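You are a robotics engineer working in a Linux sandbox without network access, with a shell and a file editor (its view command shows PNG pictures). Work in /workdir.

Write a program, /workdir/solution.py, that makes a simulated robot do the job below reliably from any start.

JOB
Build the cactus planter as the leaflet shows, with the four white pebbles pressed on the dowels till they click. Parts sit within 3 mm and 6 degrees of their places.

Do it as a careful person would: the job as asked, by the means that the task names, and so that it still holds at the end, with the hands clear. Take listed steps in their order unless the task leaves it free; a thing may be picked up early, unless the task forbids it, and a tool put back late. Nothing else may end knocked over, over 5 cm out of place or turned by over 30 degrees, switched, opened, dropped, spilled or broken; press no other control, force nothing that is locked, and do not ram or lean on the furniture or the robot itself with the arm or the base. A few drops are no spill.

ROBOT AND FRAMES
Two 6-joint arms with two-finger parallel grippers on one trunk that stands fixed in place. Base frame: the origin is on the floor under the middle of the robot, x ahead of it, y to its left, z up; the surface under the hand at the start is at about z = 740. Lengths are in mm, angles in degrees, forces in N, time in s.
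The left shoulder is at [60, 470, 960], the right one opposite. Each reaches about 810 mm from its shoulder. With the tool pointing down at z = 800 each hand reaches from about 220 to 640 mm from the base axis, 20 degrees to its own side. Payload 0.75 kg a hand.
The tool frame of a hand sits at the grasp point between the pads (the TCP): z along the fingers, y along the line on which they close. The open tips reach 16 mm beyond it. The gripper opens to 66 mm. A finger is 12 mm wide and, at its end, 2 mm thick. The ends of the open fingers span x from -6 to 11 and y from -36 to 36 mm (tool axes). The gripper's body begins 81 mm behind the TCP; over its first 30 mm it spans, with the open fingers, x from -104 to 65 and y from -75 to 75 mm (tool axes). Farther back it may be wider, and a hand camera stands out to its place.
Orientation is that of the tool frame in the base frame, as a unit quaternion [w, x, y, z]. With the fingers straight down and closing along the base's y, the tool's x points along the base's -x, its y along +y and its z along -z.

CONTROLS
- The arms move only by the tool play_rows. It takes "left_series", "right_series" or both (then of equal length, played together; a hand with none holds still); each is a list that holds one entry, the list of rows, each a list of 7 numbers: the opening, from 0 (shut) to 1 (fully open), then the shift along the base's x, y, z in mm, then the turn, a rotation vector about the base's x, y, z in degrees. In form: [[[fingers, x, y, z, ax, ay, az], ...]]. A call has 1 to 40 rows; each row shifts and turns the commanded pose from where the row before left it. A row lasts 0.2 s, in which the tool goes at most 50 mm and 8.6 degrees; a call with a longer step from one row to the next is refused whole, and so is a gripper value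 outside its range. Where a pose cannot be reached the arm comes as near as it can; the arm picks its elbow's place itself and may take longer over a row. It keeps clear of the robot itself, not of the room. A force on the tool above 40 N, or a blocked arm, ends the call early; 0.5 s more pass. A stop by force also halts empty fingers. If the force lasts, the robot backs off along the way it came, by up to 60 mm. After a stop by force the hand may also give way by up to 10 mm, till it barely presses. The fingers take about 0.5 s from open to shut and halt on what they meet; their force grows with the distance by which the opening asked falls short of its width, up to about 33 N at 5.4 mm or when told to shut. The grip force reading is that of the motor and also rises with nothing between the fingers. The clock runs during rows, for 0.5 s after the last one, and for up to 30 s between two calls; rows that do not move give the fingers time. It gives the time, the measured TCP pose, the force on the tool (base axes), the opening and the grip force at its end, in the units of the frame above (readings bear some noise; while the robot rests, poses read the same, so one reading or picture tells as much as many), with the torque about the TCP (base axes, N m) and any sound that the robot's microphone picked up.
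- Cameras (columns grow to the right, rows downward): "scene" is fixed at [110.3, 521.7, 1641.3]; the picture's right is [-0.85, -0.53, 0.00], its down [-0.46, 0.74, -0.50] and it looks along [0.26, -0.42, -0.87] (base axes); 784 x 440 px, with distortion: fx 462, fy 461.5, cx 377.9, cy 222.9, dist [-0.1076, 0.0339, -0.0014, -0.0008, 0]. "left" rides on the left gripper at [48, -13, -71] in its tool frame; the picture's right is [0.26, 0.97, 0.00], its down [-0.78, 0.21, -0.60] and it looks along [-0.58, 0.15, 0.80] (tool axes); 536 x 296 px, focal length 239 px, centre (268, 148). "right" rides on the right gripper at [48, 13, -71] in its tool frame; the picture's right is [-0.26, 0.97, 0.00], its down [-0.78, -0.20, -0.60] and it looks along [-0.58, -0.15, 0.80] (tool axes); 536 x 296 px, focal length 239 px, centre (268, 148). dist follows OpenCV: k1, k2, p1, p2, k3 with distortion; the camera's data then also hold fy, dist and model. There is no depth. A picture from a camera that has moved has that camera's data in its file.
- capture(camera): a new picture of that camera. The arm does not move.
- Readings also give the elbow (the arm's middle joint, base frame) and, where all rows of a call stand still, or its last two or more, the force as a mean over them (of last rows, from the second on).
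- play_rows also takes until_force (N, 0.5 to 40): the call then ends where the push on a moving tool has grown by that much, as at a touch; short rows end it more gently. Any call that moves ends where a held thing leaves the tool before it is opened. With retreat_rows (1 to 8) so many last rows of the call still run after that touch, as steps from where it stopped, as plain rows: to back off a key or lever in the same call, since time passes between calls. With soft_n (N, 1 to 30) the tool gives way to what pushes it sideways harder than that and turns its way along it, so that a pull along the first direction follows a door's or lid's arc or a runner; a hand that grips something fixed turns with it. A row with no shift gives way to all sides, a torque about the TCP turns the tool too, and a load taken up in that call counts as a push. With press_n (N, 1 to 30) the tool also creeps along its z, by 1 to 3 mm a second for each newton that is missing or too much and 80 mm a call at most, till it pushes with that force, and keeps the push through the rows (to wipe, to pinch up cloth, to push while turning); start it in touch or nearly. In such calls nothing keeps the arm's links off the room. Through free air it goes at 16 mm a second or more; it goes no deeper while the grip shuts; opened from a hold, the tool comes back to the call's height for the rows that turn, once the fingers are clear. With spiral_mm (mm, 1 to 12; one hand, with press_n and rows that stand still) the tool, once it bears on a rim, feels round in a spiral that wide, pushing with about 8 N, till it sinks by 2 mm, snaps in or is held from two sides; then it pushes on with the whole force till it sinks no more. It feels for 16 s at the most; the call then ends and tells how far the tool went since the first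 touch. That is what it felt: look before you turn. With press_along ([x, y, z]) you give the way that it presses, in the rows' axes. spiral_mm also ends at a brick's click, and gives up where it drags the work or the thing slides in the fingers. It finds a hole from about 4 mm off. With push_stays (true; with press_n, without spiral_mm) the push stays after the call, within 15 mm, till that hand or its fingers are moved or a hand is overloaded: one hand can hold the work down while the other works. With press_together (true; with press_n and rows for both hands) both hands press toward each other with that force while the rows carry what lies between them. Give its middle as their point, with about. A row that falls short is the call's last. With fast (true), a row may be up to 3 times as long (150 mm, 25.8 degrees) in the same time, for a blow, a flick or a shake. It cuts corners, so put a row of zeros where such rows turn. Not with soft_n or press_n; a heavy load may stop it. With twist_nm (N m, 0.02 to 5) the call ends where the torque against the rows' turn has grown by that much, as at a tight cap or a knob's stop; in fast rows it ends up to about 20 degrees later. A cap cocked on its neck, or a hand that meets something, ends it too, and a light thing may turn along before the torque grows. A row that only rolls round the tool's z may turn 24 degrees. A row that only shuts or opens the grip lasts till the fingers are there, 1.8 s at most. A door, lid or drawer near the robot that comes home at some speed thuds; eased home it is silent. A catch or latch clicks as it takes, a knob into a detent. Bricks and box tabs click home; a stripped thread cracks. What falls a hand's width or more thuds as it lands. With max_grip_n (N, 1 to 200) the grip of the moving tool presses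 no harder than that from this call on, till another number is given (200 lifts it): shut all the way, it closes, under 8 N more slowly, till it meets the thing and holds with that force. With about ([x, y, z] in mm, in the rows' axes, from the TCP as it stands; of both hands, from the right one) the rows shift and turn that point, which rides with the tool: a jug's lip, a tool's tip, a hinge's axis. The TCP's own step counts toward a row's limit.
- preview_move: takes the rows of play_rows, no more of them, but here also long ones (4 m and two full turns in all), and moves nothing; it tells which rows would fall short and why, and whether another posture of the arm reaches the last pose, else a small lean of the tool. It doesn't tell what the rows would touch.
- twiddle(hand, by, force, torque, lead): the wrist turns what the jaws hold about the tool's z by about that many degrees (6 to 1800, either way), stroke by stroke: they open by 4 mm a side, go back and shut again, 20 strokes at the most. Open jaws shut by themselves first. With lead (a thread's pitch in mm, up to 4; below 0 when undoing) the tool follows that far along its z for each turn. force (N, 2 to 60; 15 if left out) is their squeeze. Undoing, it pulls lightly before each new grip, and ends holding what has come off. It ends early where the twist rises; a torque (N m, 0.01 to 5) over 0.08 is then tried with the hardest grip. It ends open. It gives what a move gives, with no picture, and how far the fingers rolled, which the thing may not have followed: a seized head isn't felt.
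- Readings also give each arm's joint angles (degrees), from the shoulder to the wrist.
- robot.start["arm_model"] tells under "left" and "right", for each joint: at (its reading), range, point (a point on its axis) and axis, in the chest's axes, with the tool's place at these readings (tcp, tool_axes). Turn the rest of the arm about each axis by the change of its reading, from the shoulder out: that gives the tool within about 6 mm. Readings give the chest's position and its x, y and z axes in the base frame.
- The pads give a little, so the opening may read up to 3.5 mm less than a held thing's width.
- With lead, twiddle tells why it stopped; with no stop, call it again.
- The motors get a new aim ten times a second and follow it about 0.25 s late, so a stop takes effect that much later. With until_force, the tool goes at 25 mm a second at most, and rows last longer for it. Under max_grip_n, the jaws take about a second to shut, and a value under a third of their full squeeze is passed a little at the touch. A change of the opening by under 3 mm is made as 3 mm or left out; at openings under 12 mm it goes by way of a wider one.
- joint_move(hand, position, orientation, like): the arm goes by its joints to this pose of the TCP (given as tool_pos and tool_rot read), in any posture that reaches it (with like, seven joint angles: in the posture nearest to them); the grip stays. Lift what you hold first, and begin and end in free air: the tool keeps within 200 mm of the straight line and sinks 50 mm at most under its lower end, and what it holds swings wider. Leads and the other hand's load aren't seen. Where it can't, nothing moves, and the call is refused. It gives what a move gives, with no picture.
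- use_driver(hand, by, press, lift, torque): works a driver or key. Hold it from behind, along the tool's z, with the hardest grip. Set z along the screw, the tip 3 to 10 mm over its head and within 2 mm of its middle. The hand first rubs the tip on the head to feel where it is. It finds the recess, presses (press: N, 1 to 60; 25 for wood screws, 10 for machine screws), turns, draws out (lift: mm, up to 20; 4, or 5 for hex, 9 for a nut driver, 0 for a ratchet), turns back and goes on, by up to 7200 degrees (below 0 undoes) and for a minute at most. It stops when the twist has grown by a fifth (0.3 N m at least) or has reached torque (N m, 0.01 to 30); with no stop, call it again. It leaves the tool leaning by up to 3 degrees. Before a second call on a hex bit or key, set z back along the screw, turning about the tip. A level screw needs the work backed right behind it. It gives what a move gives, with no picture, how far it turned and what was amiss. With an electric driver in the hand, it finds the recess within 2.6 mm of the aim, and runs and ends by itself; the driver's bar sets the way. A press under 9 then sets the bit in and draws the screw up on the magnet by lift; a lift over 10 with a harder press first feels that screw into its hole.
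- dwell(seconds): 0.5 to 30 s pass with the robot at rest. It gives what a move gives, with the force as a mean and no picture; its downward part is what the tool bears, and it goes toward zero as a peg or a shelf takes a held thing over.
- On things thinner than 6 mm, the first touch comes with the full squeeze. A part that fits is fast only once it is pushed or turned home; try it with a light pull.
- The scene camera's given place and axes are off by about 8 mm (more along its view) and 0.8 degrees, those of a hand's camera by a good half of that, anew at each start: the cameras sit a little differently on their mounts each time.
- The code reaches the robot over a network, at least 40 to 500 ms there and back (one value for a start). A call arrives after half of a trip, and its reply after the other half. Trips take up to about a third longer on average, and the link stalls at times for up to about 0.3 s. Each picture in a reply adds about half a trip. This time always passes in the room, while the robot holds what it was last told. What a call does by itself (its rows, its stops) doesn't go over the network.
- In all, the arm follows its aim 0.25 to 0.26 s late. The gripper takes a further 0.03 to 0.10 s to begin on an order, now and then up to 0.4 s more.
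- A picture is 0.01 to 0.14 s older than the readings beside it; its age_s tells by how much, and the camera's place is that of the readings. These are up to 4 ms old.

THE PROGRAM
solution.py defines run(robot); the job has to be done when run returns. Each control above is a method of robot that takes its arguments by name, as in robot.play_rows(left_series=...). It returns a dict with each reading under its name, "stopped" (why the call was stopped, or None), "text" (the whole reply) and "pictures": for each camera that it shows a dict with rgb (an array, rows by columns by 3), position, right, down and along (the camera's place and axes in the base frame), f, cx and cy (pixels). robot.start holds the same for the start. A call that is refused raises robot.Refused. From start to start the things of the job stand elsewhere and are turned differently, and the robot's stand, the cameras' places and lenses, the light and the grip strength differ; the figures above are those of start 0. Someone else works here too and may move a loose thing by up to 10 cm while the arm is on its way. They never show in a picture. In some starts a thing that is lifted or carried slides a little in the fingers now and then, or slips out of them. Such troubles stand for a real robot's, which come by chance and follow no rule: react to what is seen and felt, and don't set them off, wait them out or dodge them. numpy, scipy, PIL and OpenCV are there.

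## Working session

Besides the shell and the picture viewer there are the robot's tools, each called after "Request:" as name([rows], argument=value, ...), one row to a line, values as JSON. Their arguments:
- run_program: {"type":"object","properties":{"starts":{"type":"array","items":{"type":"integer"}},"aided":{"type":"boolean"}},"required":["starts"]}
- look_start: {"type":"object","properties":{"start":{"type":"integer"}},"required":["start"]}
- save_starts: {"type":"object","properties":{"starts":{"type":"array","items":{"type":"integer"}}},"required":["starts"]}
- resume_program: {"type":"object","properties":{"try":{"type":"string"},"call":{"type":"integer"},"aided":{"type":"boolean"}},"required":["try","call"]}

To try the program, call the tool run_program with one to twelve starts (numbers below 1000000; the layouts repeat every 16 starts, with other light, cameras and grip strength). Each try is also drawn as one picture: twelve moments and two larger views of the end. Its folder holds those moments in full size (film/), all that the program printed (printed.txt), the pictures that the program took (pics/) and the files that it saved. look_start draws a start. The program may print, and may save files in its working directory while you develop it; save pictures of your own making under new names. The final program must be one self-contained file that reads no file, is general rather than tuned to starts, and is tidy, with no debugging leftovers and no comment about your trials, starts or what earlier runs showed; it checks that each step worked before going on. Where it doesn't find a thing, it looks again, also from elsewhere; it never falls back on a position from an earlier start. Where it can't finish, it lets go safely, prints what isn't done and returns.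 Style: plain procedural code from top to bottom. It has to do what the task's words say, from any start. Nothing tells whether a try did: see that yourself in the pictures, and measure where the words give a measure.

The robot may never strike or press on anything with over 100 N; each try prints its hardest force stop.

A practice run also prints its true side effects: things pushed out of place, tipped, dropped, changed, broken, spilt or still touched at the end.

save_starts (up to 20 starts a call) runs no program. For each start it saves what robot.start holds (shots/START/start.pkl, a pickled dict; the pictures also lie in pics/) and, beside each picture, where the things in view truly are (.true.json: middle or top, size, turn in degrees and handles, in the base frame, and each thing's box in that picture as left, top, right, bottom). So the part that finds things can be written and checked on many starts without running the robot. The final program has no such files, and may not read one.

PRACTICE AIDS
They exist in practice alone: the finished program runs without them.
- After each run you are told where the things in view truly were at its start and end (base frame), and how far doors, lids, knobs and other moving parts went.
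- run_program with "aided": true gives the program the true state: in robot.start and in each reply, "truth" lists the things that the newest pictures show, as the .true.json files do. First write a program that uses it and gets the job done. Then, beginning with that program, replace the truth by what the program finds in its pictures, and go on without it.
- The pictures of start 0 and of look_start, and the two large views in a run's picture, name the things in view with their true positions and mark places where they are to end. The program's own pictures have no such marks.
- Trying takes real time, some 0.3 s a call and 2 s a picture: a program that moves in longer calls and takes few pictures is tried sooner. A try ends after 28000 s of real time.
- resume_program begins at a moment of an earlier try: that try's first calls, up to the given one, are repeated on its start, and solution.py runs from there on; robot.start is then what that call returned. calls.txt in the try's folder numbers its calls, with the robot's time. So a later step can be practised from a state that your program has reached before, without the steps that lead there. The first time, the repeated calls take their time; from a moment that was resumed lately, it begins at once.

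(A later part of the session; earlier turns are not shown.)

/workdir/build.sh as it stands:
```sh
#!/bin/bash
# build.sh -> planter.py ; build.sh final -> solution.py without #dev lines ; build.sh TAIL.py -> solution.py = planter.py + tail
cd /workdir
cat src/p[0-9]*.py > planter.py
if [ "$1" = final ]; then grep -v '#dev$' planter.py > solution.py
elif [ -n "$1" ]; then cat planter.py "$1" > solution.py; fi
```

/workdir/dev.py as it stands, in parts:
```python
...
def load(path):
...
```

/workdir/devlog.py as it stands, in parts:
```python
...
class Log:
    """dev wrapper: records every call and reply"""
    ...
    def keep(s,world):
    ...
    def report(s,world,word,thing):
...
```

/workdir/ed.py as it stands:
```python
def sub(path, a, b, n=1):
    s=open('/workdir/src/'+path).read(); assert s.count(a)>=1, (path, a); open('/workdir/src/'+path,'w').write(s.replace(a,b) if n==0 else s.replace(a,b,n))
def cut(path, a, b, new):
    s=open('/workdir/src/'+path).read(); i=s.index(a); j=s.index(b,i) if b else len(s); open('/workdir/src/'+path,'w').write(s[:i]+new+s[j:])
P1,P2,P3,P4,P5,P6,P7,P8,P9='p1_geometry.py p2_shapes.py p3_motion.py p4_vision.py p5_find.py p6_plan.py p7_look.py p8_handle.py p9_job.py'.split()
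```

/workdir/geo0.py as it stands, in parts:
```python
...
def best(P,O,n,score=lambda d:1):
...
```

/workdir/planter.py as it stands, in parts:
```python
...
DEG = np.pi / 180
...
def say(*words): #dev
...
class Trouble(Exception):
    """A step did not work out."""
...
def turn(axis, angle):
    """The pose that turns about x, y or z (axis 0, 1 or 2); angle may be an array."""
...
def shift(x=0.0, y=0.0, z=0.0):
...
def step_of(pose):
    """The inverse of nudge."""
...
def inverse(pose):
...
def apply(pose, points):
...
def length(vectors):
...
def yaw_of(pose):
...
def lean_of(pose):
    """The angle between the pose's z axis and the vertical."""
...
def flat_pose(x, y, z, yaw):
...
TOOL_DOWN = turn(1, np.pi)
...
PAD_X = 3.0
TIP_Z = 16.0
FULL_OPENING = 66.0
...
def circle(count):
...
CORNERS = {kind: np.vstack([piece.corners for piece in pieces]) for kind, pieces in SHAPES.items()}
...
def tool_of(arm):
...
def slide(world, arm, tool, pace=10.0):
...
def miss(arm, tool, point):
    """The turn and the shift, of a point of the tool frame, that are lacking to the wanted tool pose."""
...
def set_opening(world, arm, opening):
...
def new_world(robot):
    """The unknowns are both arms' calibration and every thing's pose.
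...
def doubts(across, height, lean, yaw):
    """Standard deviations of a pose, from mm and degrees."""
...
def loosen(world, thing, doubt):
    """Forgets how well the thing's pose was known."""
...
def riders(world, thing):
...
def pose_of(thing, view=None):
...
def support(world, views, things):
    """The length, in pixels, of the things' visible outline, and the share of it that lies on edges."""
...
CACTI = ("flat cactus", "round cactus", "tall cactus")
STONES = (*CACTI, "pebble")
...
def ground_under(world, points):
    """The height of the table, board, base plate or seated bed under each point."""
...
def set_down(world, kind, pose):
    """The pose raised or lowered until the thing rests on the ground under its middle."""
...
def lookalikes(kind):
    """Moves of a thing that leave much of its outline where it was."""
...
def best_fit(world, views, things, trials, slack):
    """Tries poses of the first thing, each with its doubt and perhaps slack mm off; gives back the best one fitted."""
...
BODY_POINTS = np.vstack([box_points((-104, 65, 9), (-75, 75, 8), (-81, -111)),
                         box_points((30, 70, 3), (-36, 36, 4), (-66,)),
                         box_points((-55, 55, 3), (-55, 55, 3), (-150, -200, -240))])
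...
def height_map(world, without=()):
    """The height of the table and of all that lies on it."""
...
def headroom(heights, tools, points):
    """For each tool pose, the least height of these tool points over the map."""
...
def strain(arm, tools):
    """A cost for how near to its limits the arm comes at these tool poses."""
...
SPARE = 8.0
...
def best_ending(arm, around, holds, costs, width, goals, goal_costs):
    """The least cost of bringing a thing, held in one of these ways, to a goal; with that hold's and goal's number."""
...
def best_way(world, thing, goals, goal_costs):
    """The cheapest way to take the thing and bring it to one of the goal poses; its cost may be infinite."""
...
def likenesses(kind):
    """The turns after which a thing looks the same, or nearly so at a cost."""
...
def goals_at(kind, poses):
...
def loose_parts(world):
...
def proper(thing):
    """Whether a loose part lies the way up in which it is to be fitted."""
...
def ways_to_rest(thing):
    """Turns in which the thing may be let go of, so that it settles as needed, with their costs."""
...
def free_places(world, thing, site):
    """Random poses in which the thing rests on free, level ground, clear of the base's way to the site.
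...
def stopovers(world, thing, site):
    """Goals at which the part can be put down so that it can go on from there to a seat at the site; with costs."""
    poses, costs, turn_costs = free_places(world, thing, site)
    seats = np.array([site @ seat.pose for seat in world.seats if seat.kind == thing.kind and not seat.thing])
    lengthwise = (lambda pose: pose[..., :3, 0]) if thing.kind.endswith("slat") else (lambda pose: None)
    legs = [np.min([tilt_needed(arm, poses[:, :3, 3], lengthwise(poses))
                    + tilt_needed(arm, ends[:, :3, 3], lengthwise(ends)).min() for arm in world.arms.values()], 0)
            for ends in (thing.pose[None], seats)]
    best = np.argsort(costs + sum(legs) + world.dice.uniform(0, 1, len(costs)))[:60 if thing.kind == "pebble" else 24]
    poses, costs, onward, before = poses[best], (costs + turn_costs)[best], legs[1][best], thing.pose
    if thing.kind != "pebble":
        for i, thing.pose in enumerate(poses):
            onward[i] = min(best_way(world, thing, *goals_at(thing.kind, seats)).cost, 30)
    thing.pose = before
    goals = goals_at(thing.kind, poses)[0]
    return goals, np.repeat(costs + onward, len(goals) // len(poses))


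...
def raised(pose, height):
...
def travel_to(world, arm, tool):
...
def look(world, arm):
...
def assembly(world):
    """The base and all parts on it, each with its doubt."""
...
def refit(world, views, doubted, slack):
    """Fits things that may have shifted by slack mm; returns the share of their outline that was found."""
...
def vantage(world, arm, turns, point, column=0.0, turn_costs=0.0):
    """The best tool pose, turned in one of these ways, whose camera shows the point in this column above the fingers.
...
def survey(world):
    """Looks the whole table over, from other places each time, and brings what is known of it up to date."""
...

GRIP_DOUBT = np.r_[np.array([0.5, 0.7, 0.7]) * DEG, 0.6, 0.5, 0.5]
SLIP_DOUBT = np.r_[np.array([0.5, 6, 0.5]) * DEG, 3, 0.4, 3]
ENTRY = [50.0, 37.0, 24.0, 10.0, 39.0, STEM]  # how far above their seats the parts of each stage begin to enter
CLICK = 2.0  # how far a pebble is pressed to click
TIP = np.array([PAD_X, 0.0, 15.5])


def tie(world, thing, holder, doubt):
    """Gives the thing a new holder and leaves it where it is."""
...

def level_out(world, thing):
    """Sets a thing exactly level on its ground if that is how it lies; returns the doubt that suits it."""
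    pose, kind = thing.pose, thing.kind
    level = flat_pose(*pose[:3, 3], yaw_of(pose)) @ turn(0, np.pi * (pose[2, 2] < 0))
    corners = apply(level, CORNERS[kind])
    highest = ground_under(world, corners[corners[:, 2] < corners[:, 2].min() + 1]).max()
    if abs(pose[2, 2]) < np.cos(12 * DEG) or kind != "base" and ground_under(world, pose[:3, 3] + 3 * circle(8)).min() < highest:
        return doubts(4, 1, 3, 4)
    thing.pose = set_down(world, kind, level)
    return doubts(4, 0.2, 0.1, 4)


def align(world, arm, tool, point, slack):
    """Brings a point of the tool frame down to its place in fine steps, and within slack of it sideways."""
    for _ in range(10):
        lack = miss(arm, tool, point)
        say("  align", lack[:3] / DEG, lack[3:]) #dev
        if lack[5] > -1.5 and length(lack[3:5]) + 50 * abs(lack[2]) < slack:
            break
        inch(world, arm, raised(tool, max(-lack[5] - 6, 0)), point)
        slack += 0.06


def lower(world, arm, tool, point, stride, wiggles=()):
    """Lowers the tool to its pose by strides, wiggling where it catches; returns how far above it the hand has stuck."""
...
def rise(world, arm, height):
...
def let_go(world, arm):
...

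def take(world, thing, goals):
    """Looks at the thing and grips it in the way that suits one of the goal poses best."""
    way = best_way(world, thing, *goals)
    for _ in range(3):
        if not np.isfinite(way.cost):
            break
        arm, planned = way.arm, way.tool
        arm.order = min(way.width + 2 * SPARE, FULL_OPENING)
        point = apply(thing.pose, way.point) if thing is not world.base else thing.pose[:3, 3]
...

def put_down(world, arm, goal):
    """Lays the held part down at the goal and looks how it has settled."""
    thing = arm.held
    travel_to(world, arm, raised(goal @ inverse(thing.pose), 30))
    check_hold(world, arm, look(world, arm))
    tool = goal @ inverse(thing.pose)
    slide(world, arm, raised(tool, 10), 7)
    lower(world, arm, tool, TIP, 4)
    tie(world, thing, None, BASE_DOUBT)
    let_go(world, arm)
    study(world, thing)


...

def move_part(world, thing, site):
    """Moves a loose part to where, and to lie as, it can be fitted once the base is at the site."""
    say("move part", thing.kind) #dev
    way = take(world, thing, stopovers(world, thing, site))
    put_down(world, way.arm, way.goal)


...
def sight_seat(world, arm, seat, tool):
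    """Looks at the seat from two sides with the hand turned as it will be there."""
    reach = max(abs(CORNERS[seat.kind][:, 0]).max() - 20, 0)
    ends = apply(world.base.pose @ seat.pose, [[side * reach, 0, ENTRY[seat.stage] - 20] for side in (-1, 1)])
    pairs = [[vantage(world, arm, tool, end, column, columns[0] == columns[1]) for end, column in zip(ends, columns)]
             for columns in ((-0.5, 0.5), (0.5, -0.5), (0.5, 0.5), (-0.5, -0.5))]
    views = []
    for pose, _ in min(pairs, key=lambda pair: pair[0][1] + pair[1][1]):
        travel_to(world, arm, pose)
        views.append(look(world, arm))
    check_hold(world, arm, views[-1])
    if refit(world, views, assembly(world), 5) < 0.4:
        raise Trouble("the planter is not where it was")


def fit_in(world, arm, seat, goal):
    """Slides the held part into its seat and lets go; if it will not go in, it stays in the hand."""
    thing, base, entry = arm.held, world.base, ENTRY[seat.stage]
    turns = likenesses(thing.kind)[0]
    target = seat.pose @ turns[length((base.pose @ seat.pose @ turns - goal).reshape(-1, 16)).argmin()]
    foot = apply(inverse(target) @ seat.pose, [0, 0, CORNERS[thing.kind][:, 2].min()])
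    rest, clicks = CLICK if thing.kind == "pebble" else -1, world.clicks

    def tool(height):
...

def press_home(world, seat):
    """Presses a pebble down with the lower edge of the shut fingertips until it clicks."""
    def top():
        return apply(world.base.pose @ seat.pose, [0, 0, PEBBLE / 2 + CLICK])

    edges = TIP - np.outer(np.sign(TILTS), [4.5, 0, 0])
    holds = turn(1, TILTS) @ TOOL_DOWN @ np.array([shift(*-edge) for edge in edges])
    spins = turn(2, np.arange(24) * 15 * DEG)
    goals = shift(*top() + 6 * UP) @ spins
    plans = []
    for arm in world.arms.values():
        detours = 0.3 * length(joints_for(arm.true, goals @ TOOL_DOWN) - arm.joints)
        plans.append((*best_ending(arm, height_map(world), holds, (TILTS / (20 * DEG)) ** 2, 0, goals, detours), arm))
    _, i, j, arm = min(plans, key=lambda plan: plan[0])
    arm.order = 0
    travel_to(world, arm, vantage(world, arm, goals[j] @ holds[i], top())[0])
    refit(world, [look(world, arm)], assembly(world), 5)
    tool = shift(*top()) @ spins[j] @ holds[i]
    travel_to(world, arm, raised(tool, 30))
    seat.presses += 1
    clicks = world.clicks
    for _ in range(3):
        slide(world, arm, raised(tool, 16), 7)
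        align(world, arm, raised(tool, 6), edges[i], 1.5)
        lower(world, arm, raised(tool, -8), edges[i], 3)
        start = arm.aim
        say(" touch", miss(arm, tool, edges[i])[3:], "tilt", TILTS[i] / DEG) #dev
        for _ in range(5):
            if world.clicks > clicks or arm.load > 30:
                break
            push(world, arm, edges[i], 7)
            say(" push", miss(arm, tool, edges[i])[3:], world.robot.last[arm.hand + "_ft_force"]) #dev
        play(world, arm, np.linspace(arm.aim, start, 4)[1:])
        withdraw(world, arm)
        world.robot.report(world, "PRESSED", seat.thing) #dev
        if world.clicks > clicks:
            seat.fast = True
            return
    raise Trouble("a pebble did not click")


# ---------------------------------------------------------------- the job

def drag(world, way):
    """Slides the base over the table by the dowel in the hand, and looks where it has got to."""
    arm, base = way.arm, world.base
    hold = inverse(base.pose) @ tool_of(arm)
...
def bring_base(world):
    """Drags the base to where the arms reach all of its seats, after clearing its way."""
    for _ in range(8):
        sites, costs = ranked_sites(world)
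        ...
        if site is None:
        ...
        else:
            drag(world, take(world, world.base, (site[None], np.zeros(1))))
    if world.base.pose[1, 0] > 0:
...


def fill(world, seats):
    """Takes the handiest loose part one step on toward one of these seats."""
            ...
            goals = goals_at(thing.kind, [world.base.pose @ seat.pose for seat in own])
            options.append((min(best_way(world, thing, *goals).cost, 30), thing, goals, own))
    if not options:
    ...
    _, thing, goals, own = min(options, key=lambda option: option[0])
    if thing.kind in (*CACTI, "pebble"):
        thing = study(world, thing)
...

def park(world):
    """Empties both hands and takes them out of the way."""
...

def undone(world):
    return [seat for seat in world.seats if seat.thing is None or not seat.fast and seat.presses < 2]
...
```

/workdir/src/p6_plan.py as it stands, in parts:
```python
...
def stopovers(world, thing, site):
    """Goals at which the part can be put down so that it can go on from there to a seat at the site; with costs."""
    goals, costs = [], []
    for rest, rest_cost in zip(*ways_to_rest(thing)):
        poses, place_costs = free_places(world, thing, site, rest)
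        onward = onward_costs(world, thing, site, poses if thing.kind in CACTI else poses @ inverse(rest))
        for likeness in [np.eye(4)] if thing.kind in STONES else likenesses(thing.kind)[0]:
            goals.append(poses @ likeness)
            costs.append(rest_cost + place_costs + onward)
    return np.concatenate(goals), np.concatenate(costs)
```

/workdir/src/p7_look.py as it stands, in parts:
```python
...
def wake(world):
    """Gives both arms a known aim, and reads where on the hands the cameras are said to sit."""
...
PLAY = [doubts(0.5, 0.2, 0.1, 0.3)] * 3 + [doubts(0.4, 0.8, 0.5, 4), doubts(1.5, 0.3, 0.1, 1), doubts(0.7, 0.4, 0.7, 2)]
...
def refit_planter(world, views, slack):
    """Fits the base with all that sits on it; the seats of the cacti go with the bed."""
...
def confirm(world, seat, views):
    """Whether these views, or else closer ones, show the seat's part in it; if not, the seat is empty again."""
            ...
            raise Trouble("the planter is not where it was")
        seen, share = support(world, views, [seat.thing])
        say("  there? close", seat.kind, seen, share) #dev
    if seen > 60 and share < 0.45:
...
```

```bash
cd /workdir; cat > e3.py <<'E'
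from ed import *
sub(P7,'''        seen, share = support(world, views, [seat.thing])
        say("  there? close"''','''        trials = [(seat.thing.pose @ move, doubts(1, 0.5, 0.3, 15)) for move in lookalikes(seat.kind)]
        if trials:
            seat.thing.pose = best_fit(world, views, [seat.thing], trials, 2).pose
        seen, share = support(world, views, [seat.thing])
        say("  there? close"''')
cut(P8,'GRIP_DOUBT =','ENTRY =','''SLIP_DOUBT = np.r_[0, 6 * DEG, 0, 3, 0, 3]
''')
sub(P8,'TIP = np.array([PAD_X, 0.0, 15.5])\n','''TIP = np.array([PAD_X, 0.0, 15.5])
SEARCH = [(0, 0), (0, 0), (1.7, 0), (-1.7, 0), (0, 1.7), (0, -1.7)]  # where to try a seat, along and across the hand
''')
cut(P8,'def level_out(','def align(','''def level_out(world, thing):
    """Sets a loose thing exactly level on its ground if that is how it lies; returns the doubt that suits it."""
    pose, kind = thing.pose, thing.kind
    if thing.holder is not None:
        return doubts(2, 0.5, 0.3, 1)
    level = flat_pose(*pose[:3, 3], yaw_of(pose)) @ turn(0, np.pi * (pose[2, 2] < 0))
    corners = apply(level, CORNERS[kind])
    highest = ground_under(world, corners[corners[:, 2] < corners[:, 2].min() + 1]).max()
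    if abs(pose[2, 2]) < np.cos(12 * DEG) or kind != "base" and ground_under(world, pose[:3, 3] + 3 * circle(8)).min() < highest:
        return doubts(2.5, 1, 2, 2) if kind in STONES else doubts(4, 1, 3, 4)
    thing.pose = set_down(world, kind, level)
    return doubts(4, 0.2, 0.1, 1.5 if kind in STONES else 4)


def grip_doubt(kind):
    """How far gripping may move a thing from where it is thought to be, in the tool frame."""
    if kind in CACTI:
        return np.r_[np.array([2, 1.5, 3]) * DEG, 1, 0.5, 0.8]
    return np.r_[np.array([0.5, 0.7, 3 if kind == "pebble" else 0.7]) * DEG, 0.6, 0.5, 0.5]


''')
cut(P8,'def take(','def put_down(','''def grip(world, thing, goals):
    """Looks at the thing and grips it in the way that suits one of the goal poses best."""
    way = best_way(world, thing, *goals)
    for _ in range(3):
        if not np.isfinite(way.cost):
            raise Trouble(f"the {thing.kind} is out of reach")
        planned, before = way, pose_of(thing)
        way.arm.order = min(way.width + 2 * SPARE, FULL_OPENING)
        point = apply(before, way.point) if thing is not world.base else before[:3, 3]
        travel_to(world, way.arm, vantage(world, way.arm, way.tool, point)[0])
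        say("take", thing.kind, way.arm.hand, "cost", way.cost) #dev
        if refit(world, [look(world, way.arm)], [(thing, level_out(world, thing))], 6) < 0.4:
            raise Trouble(f"the {thing.kind} is not where it was")
        way = best_way(world, thing, *goals)
        if way.cost > planned.cost + 1 and length((pose_of(thing) - before)[:3, 3]) < 4:
            way = planned
            way.tool = pose_of(thing) @ inverse(before) @ way.tool
        if np.isfinite(way.cost) and way.arm is planned.arm and length(step_of(inverse(planned.tool) @ way.tool)[:3]) < 20 * DEG:
            break
    else:
        raise Trouble(f"the {thing.kind} cannot be made out")
    arm, top = way.arm, apply(pose_of(thing), CORNERS[thing.kind])[:, 2].max()
    travel_to(world, arm, raised(way.tool, top - way.tool[2, 3] + TIP_Z + 15))
    before = apply(pose_of(thing), way.point)
    refit(world, [look(world, arm)], [(thing, level_out(world, thing) * [1, 1, 0.4, 0.3, 0.3, 1])], 2)
    tool = shift(*(apply(pose_of(thing), way.point) - before)) @ way.tool
    slide(world, arm, raised(tool, 6), 7)
    align(world, arm, tool, [PAD_X, 0, 8], 2.5)
    set_opening(world, arm, 0)
    say(" grip", arm.opening, "of", way.width, "tilt", np.arcsin(-tool[2, 0]) / DEG, "joints", arm.joints / DEG) #dev
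    if not -max(5, 0.28 * way.width) < arm.opening - way.width < 3:
        let_go(world, arm)
        raise Trouble(f"the {thing.kind} was not gripped")
    arm.held = thing
    if thing is not world.base:
        view = look(world, arm)
        tie(world, thing, arm, grip_doubt(thing.kind))
        point, gripped = apply(thing.pose, way.point), inverse(way.hold)
        pitch = step_of(thing.pose @ way.hold)[1]
        thing.pose = shift(point[0], 0, point[2]) @ turn(1, pitch) @ shift(*-apply(gripped, way.point)) @ gripped
        refit(world, [view], [(thing, grip_doubt(thing.kind))], 2)
        world.robot.report(world, "gripped", thing) #dev
    return way


def take(world, thing, goals):
    way = grip(world, thing, goals)
    rise(world, way.arm, 35)
    check_hold(world, way.arm, look(world, way.arm))
    return way


def check_hold(world, arm, view):
    """Follows the held thing if the picture shows that it has slid in the fingers; returns its support."""
    thing, pads = arm.held, shift(PAD_X, 0, 4)
    slips = [pads @ shift(x, 0, z) @ turn(1, pitch * DEG) @ inverse(pads)
             for pitch in (0, -10, 10, -20, 20) for x in (0, -7, 7) for z in (0, -6, 6)]
    seen, share = support(world, [view], [thing])
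    for moves, gain in ((slips[:1], 0.02 + 10 / max(seen, 1)), (slips[1:], 0.18)):
        if share + gain < 0.97:
            fit = best_fit(world, [view], [thing], [(move @ thing.pose, grip_doubt(thing.kind) + SLIP_DOUBT) for move in moves], 5)
            if fit.share > share + gain:
                say("  SLID", thing.kind, len(moves), share, fit.share, step_of(fit.pose @ inverse(thing.pose))[:3] / DEG, (fit.pose - thing.pose)[:3, 3]) #dev
                thing.pose, share = fit.pose, fit.share
                loosen(world, thing, grip_doubt(thing.kind))
    say("  hold", thing.kind, seen, share) #dev
    return share


''')
cut(P8,'''    poses, costs, turn_costs = free_places''','def move_part(','''    goals, costs = [], []
    for rest, rest_cost in zip(*ways_to_rest(thing)):
        poses, place_costs = free_places(world, thing, world.base.pose, rest)
        for likeness in likenesses(thing.kind)[0][::1 if thing.kind not in CACTI else 12]:
            goals.append(poses @ likeness)
            costs.append(rest_cost + place_costs)
    goals = np.concatenate(goals)
    _, _, number = best_ending(arm, height_map(world, [thing]), inverse(thing.pose)[None], np.zeros(1), arm.opening,
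                               goals, np.concatenate(costs))
    put_down(world, arm, goals[number])


''')
sub(P8,"if refit(world, views, assembly(world), 5) < 0.4:","if refit_planter(world, views, 5) < 0.4:")
cut(P8,'def fit_in(','def press_home(','''def nearest_likeness(kind, pose, wanted):
    turns = likenesses(kind)[0]
    return turns[length((pose @ turns - wanted).reshape(-1, 16)).argmin()]


def leave_in(world, arm, seat, likeness):
    """Lets the held part go in its seat."""
    seat.thing = arm.held
    seat.thing.holder, seat.thing.pose = world.base, seat.pose @ likeness if seat.kind in STONES else seat.pose.copy()
    loosen(world, seat.thing, PLAY[seat.stage])
    let_go(world, arm)


def fit_in(world, arm, seat, goal):
    """Slides the held part into its seat and lets go; if it will not go in, it stays in the hand."""
    thing, entry, clicks = arm.held, ENTRY[seat.stage], world.clicks
    likeness = nearest_likeness(thing.kind, world.base.pose @ seat.pose, goal)
    foot = apply(inverse(likeness), [0, 0, CORNERS[thing.kind][:, 2].min()])
    rest = {"pebble": CLICK, "bed": 0}.get(thing.kind, -1)

    def tool(height, aside=(0, 0)):
        pose = raised(world.base.pose @ seat.pose @ likeness, height) @ inverse(thing.pose)
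        return shift(*turn(2, yaw_of(pose))[:2, :2] @ aside) @ pose

    for attempt, aside in enumerate(SEARCH[:2 if thing.kind == "pebble" else None]):
        ends = np.array([tool(entry), tool(0)])
        if not np.isfinite(strain(arm, ends)).all() or headroom(height_map(world, [thing]), ends, BODY_POINTS).min() < 0:
            say(" no way with this hold") #dev
            return
        if attempt in (0, 1, 4):
            sight_seat(world, arm, seat, tool(entry))
            travel_to(world, arm, tool(entry + 28))
        slide(world, arm, tool(entry + 12, aside), 6)
        if check_hold(world, arm, look(world, arm)) < 0.35:
            return
        point = apply(thing.pose, foot)
        align(world, arm, tool(entry + 5, aside), point, 0.8)
        world.robot.report(world, "aligned", thing) #dev
        gap = lower(world, arm, tool(entry - 7, aside), point, 3, (2.5, 4))
        say(" entry gap", gap, "joints", arm.joints / DEG) #dev
        if gap < 3.5:
            if thing.kind == "bed" and lower(world, arm, tool(10), point, 9, (2.5, 4)) < 3.5:
                align(world, arm, tool(3), point, 0.6)
            lower(world, arm, tool(rest, aside if thing.kind != "bed" else (0, 0)), point, 9 if entry > 20 else 4, (2.5, 4))
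            check_hold(world, arm, look(world, arm))
            gap = -miss(arm, tool(rest), apply(thing.pose, foot))[5]
            say(" seat gap", gap) #dev
            if gap < 4:
                seat.done, seat.tries = thing.kind.endswith("slat") or thing.kind == "pebble" and world.clicks > clicks, 0
                leave_in(world, arm, seat, likeness)
                views = [look(world, arm)]
                refit_planter(world, views, 3)
                world.robot.report(world, "SEATED", thing) #dev
                if not confirm(world, seat, views):
                    raise Trouble(f"a {thing.kind} did not stay in its seat")
                return
        world.robot.report(world, "FAILED", thing) #dev
        rise(world, arm, tool(entry + 25)[2, 3] - tool_of(arm)[2, 3])
        check_hold(world, arm, look(world, arm))


def straighten(world, seat):
    """Looks whether the bed or a cactus sits right; if not, grips it again and shifts or turns it in its seat."""
    thing = seat.thing
    seat.tries += 1
    if not confirm(world, seat, []):
        raise Trouble(f"the {thing.kind} has left its seat")
    likeness = turn(2, np.pi * (np.cos(yaw_of(thing.pose)) < 0))
    off = step_of(inverse(seat.pose @ likeness) @ thing.pose)
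    world.robot.report(world, "CHECKED", thing) #dev
    say(" off", off[2] / DEG, off[3:]) #dev
    seat.done = abs(off[2]) < 4.2 * DEG and length(off[3:5]) < 1.9
    if seat.done or seat.tries == TRIES:
        return
    arm = grip(world, thing, ((world.base.pose @ seat.pose @ likeness)[None], np.zeros(1))).arm
    tool, point = world.base.pose @ seat.pose @ likeness @ inverse(thing.pose), thing.pose[:3, 3]
    try:
        rise(world, arm, 8)
        slide(world, arm, raised(tool, 8), 2)
        align(world, arm, raised(tool, 3), point, 0.6)
        lower(world, arm, tool, point, 3)
    finally:
        leave_in(world, arm, seat, likeness)


''')
sub(P8,"refit(world, [look(world, arm)], assembly(world), 5)","refit_planter(world, [look(world, arm)], 5)")
sub(P8,"    seat.presses += 1\n    clicks = world.clicks\n","    clicks = world.clicks\n")
sub(P8,"    edges = TIP - np.outer","    seat.tries += 1\n    edges = TIP - np.outer")
sub(P8,"seat.fast = True","seat.done = True")
sub(P8,"CLICK = 2.0","TRIES = 3  # how often a seated part is pressed or checked\nCLICK = 2.0")
# ---- job
sub(P9,"drag(world, take(world, world.base,","drag(world, grip(world, world.base,")
sub(P9,'''options.append((min(best_way(world, thing, *goals).cost, 30), thing, goals, own))''','''lying = thing.kind in CACTI and not proper(thing)  # it needs the room that the others would take
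            options.append((min(best_way(world, thing, *goals).cost, 30) - 100 * lying, thing, goals, own))''')
sub(P9,'if thing.kind in (*CACTI, "pebble"):','if thing.kind in (*STONES, "bed"):')
cut(P9,'def undone(',None,'''def open_seats(world):
    return [seat for seat in world.seats if seat.thing is None or not seat.done and seat.tries < TRIES]


def build(world):
    """Goes on with the leaflet's steps in their order; last, the cacti and then the bed are set straight."""
    while open_seats(world) and world.time < PATIENCE:
        world.robot.keep(world) #dev
        seats = open_seats(world)
        empty = [seat for seat in seats if seat.thing is None]
        unclicked = [seat for seat in seats if seat.thing and seat.kind == "pebble"]
        if unclicked:
            press_home(world, unclicked[0])
        elif empty:
            fill(world, [seat for seat in empty if seat.stage == empty[0].stage])
        else:
            straighten(world, seats[-1])


def step_back(world):
    """Empties the hands and leaves them well clear, with a camera on the planter."""
    try:
        park(world)
        if world.base:
            arm, point = world.arms["right"], world.base.pose[:3, 3]
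            travel_to(world, arm, raised(vantage(world, arm, turn(2, np.arange(0, 120, 20) * DEG) @ TOOL_DOWN, point)[0], 120))
    except (Trouble, world.robot.Refused) as trouble:
        print(f"Letting go, since {trouble}.")
        for arm in world.arms.values():
            world.robot.play_rows(**{arm.hand + "_series": [[[1, 0, 0, 0, 0, 0, 0]] * 3 + [[1, 0, 0, 20, 0, 0, 0]] * 4]})


def run(robot):
    world = new_world(robot)
    wake(world)
    for _ in range(15):
        try:
            park(world)
            survey(world)
            if not open_seats(world):
                break
            if not riders(world, world.base):
                bring_base(world)
            build(world)
        except (Trouble, robot.Refused) as trouble:
            print(f"Looking again, since {trouble}.")
            say("TROUBLE", robot.n, str(trouble)) #dev
        if world.time > PATIENCE:
            break
    step_back(world)
    for seat in world.seats:
        if seat.thing is None:
            print(f"Not done: a {seat.kind} is not in its place.")
        elif not seat.done:
            print("Not done: a pebble was not heard to click." if seat.kind == "pebble" else f"Not done: the {seat.kind} sits askew.")
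    if all(seat.thing and seat.done for seat in world.seats):
        print("The planter is built.")
''')
sub(P9,'''# ---------------------------------------------------------------- the job
''','''# ---------------------------------------------------------------- the job

PATIENCE = 6000.0  # seconds after which no further step is begun

''')
open('tail_dev.py','w').write('''

def run(robot, run=run):
    import sys, pickle, os, time, traceback; sys.path.insert(0, '/workdir'); import devlog, json
    np.set_printoptions(precision=2, suppress=True, linewidth=200)
    robot = devlog.Log(robot, globals())
    opts = json.load(open('opts.json' if os.path.exists('opts.json') else '/workdir/v/opts.json')); json.dump(opts, open('opts.json', 'w'))
    globals().update(opts.get('set', {}))
    if 'stages' in opts: globals()['open_seats'] = lambda world, f=open_seats: [s for s in f(world) if s.stage in opts['stages']]
    try: run(robot)
    except Exception:
        say(traceback.format_exc()); print(traceback.format_exc()[-400:])
    print('cpu %.0f' % time.process_time())
''')
E
python e3.py; ./build.sh; python -m pyflakes planter.py 2>/dev/null; cat > t10.py <<'E'
from dev import *
import planter; planter.say=lambda *a:0
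def state(run,n):
    w=pickle.load(open(f'runs/{run}/state_{n}.pkl','rb'))
    for s in w.seats: s.done=s.fast; s.tries=0
    return w
if __name__=='__main__':
  for run,n,kind in (('025_start66',321,'short slat'),('025_start66',426,'short slat'),('025_start69',302,'short slat'),('025_start69',376,'short slat'),('025_start64',64,'tall cactus'),('025_start64',764,'tall cactus'),('025_start69',175,'round cactus'),('025_start69',813,'round cactus'),('025_start66',1138,'flat cactus')):
    try: w=state(run,n)
    except FileNotFoundError: print(run,n,sorted(int(p.split('_')[-1][:-4]) for p in glob.glob(f'runs/{run}/state_*'))); continue
    for t in loose_parts(w):
        if t.kind!=kind: continue
        t0=time.process_time(); d=best_way(w,t,*goals_at(kind,[w.base.pose@s.pose for s in w.seats if s.kind==kind and not s.thing])).cost
        G=stopovers(w,t,w.base.pose); t1=time.process_time(); way=best_way(w,t,*G)
        print(run,n,kind,t.pose[:3,3].round(),'direct %.1f'%d,'relay %.1f'%way.cost,len(G[0]),(G[1]<25).sum(),*([way.arm.hand,way.goal[:3,3].round(),'lean %.0f'%(lean_of(way.goal)/DEG)] if np.isfinite(way.cost) else []),'%.1f+%.1fs'%(t1-t0,time.process_time()-t1))
E
python t10.py
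```

```text
025_start66 321 short slat [607. 246. 751.] direct inf relay 36.7 1840 540 left [498.  55. 746.] lean 0 0.5+0.2s
025_start66 426 short slat [526. 228. 754.] direct inf relay 34.9 1968 632 left [500.  48. 746.] lean 0 0.4+0.2s
025_start69 302 short slat [466. 476. 745.] direct inf relay 36.8 1996 324 left [519.  60. 746.] lean 0 0.4+0.3s
025_start69 376 short slat [614. 389. 746.] direct inf relay 35.0 1784 320 left [486.  70. 746.] lean 0 0.4+0.2s
025_start64 64 tall cactus [316. -12. 751.] direct 4.4 relay 2.9 1597 1385 right [348. -35. 751.] lean 99 0.9+0.2s
025_start64 764 tall cactus [316. -12. 750.] direct inf relay 9.0 3138 2818 right [ 394. -143.  759.] lean 99 1.1+0.2s
025_start69 175 round cactus [ 393. -191.  762.] direct inf relay 5.1 1200 924 right [ 378. -194.  764.] lean 119 0.9+0.1s
025_start69 813 round cactus [ 393. -190.  762.] direct 5.2 relay 5.1 2580 2204 right [ 420. -199.  764.] lean 119 1.2+0.2s
025_start66 1138 flat cactus [615.  -2. 778.] direct inf relay 7.5 2845 2256 left [527.  52. 777.] lean 0 1.2+0.2s
```

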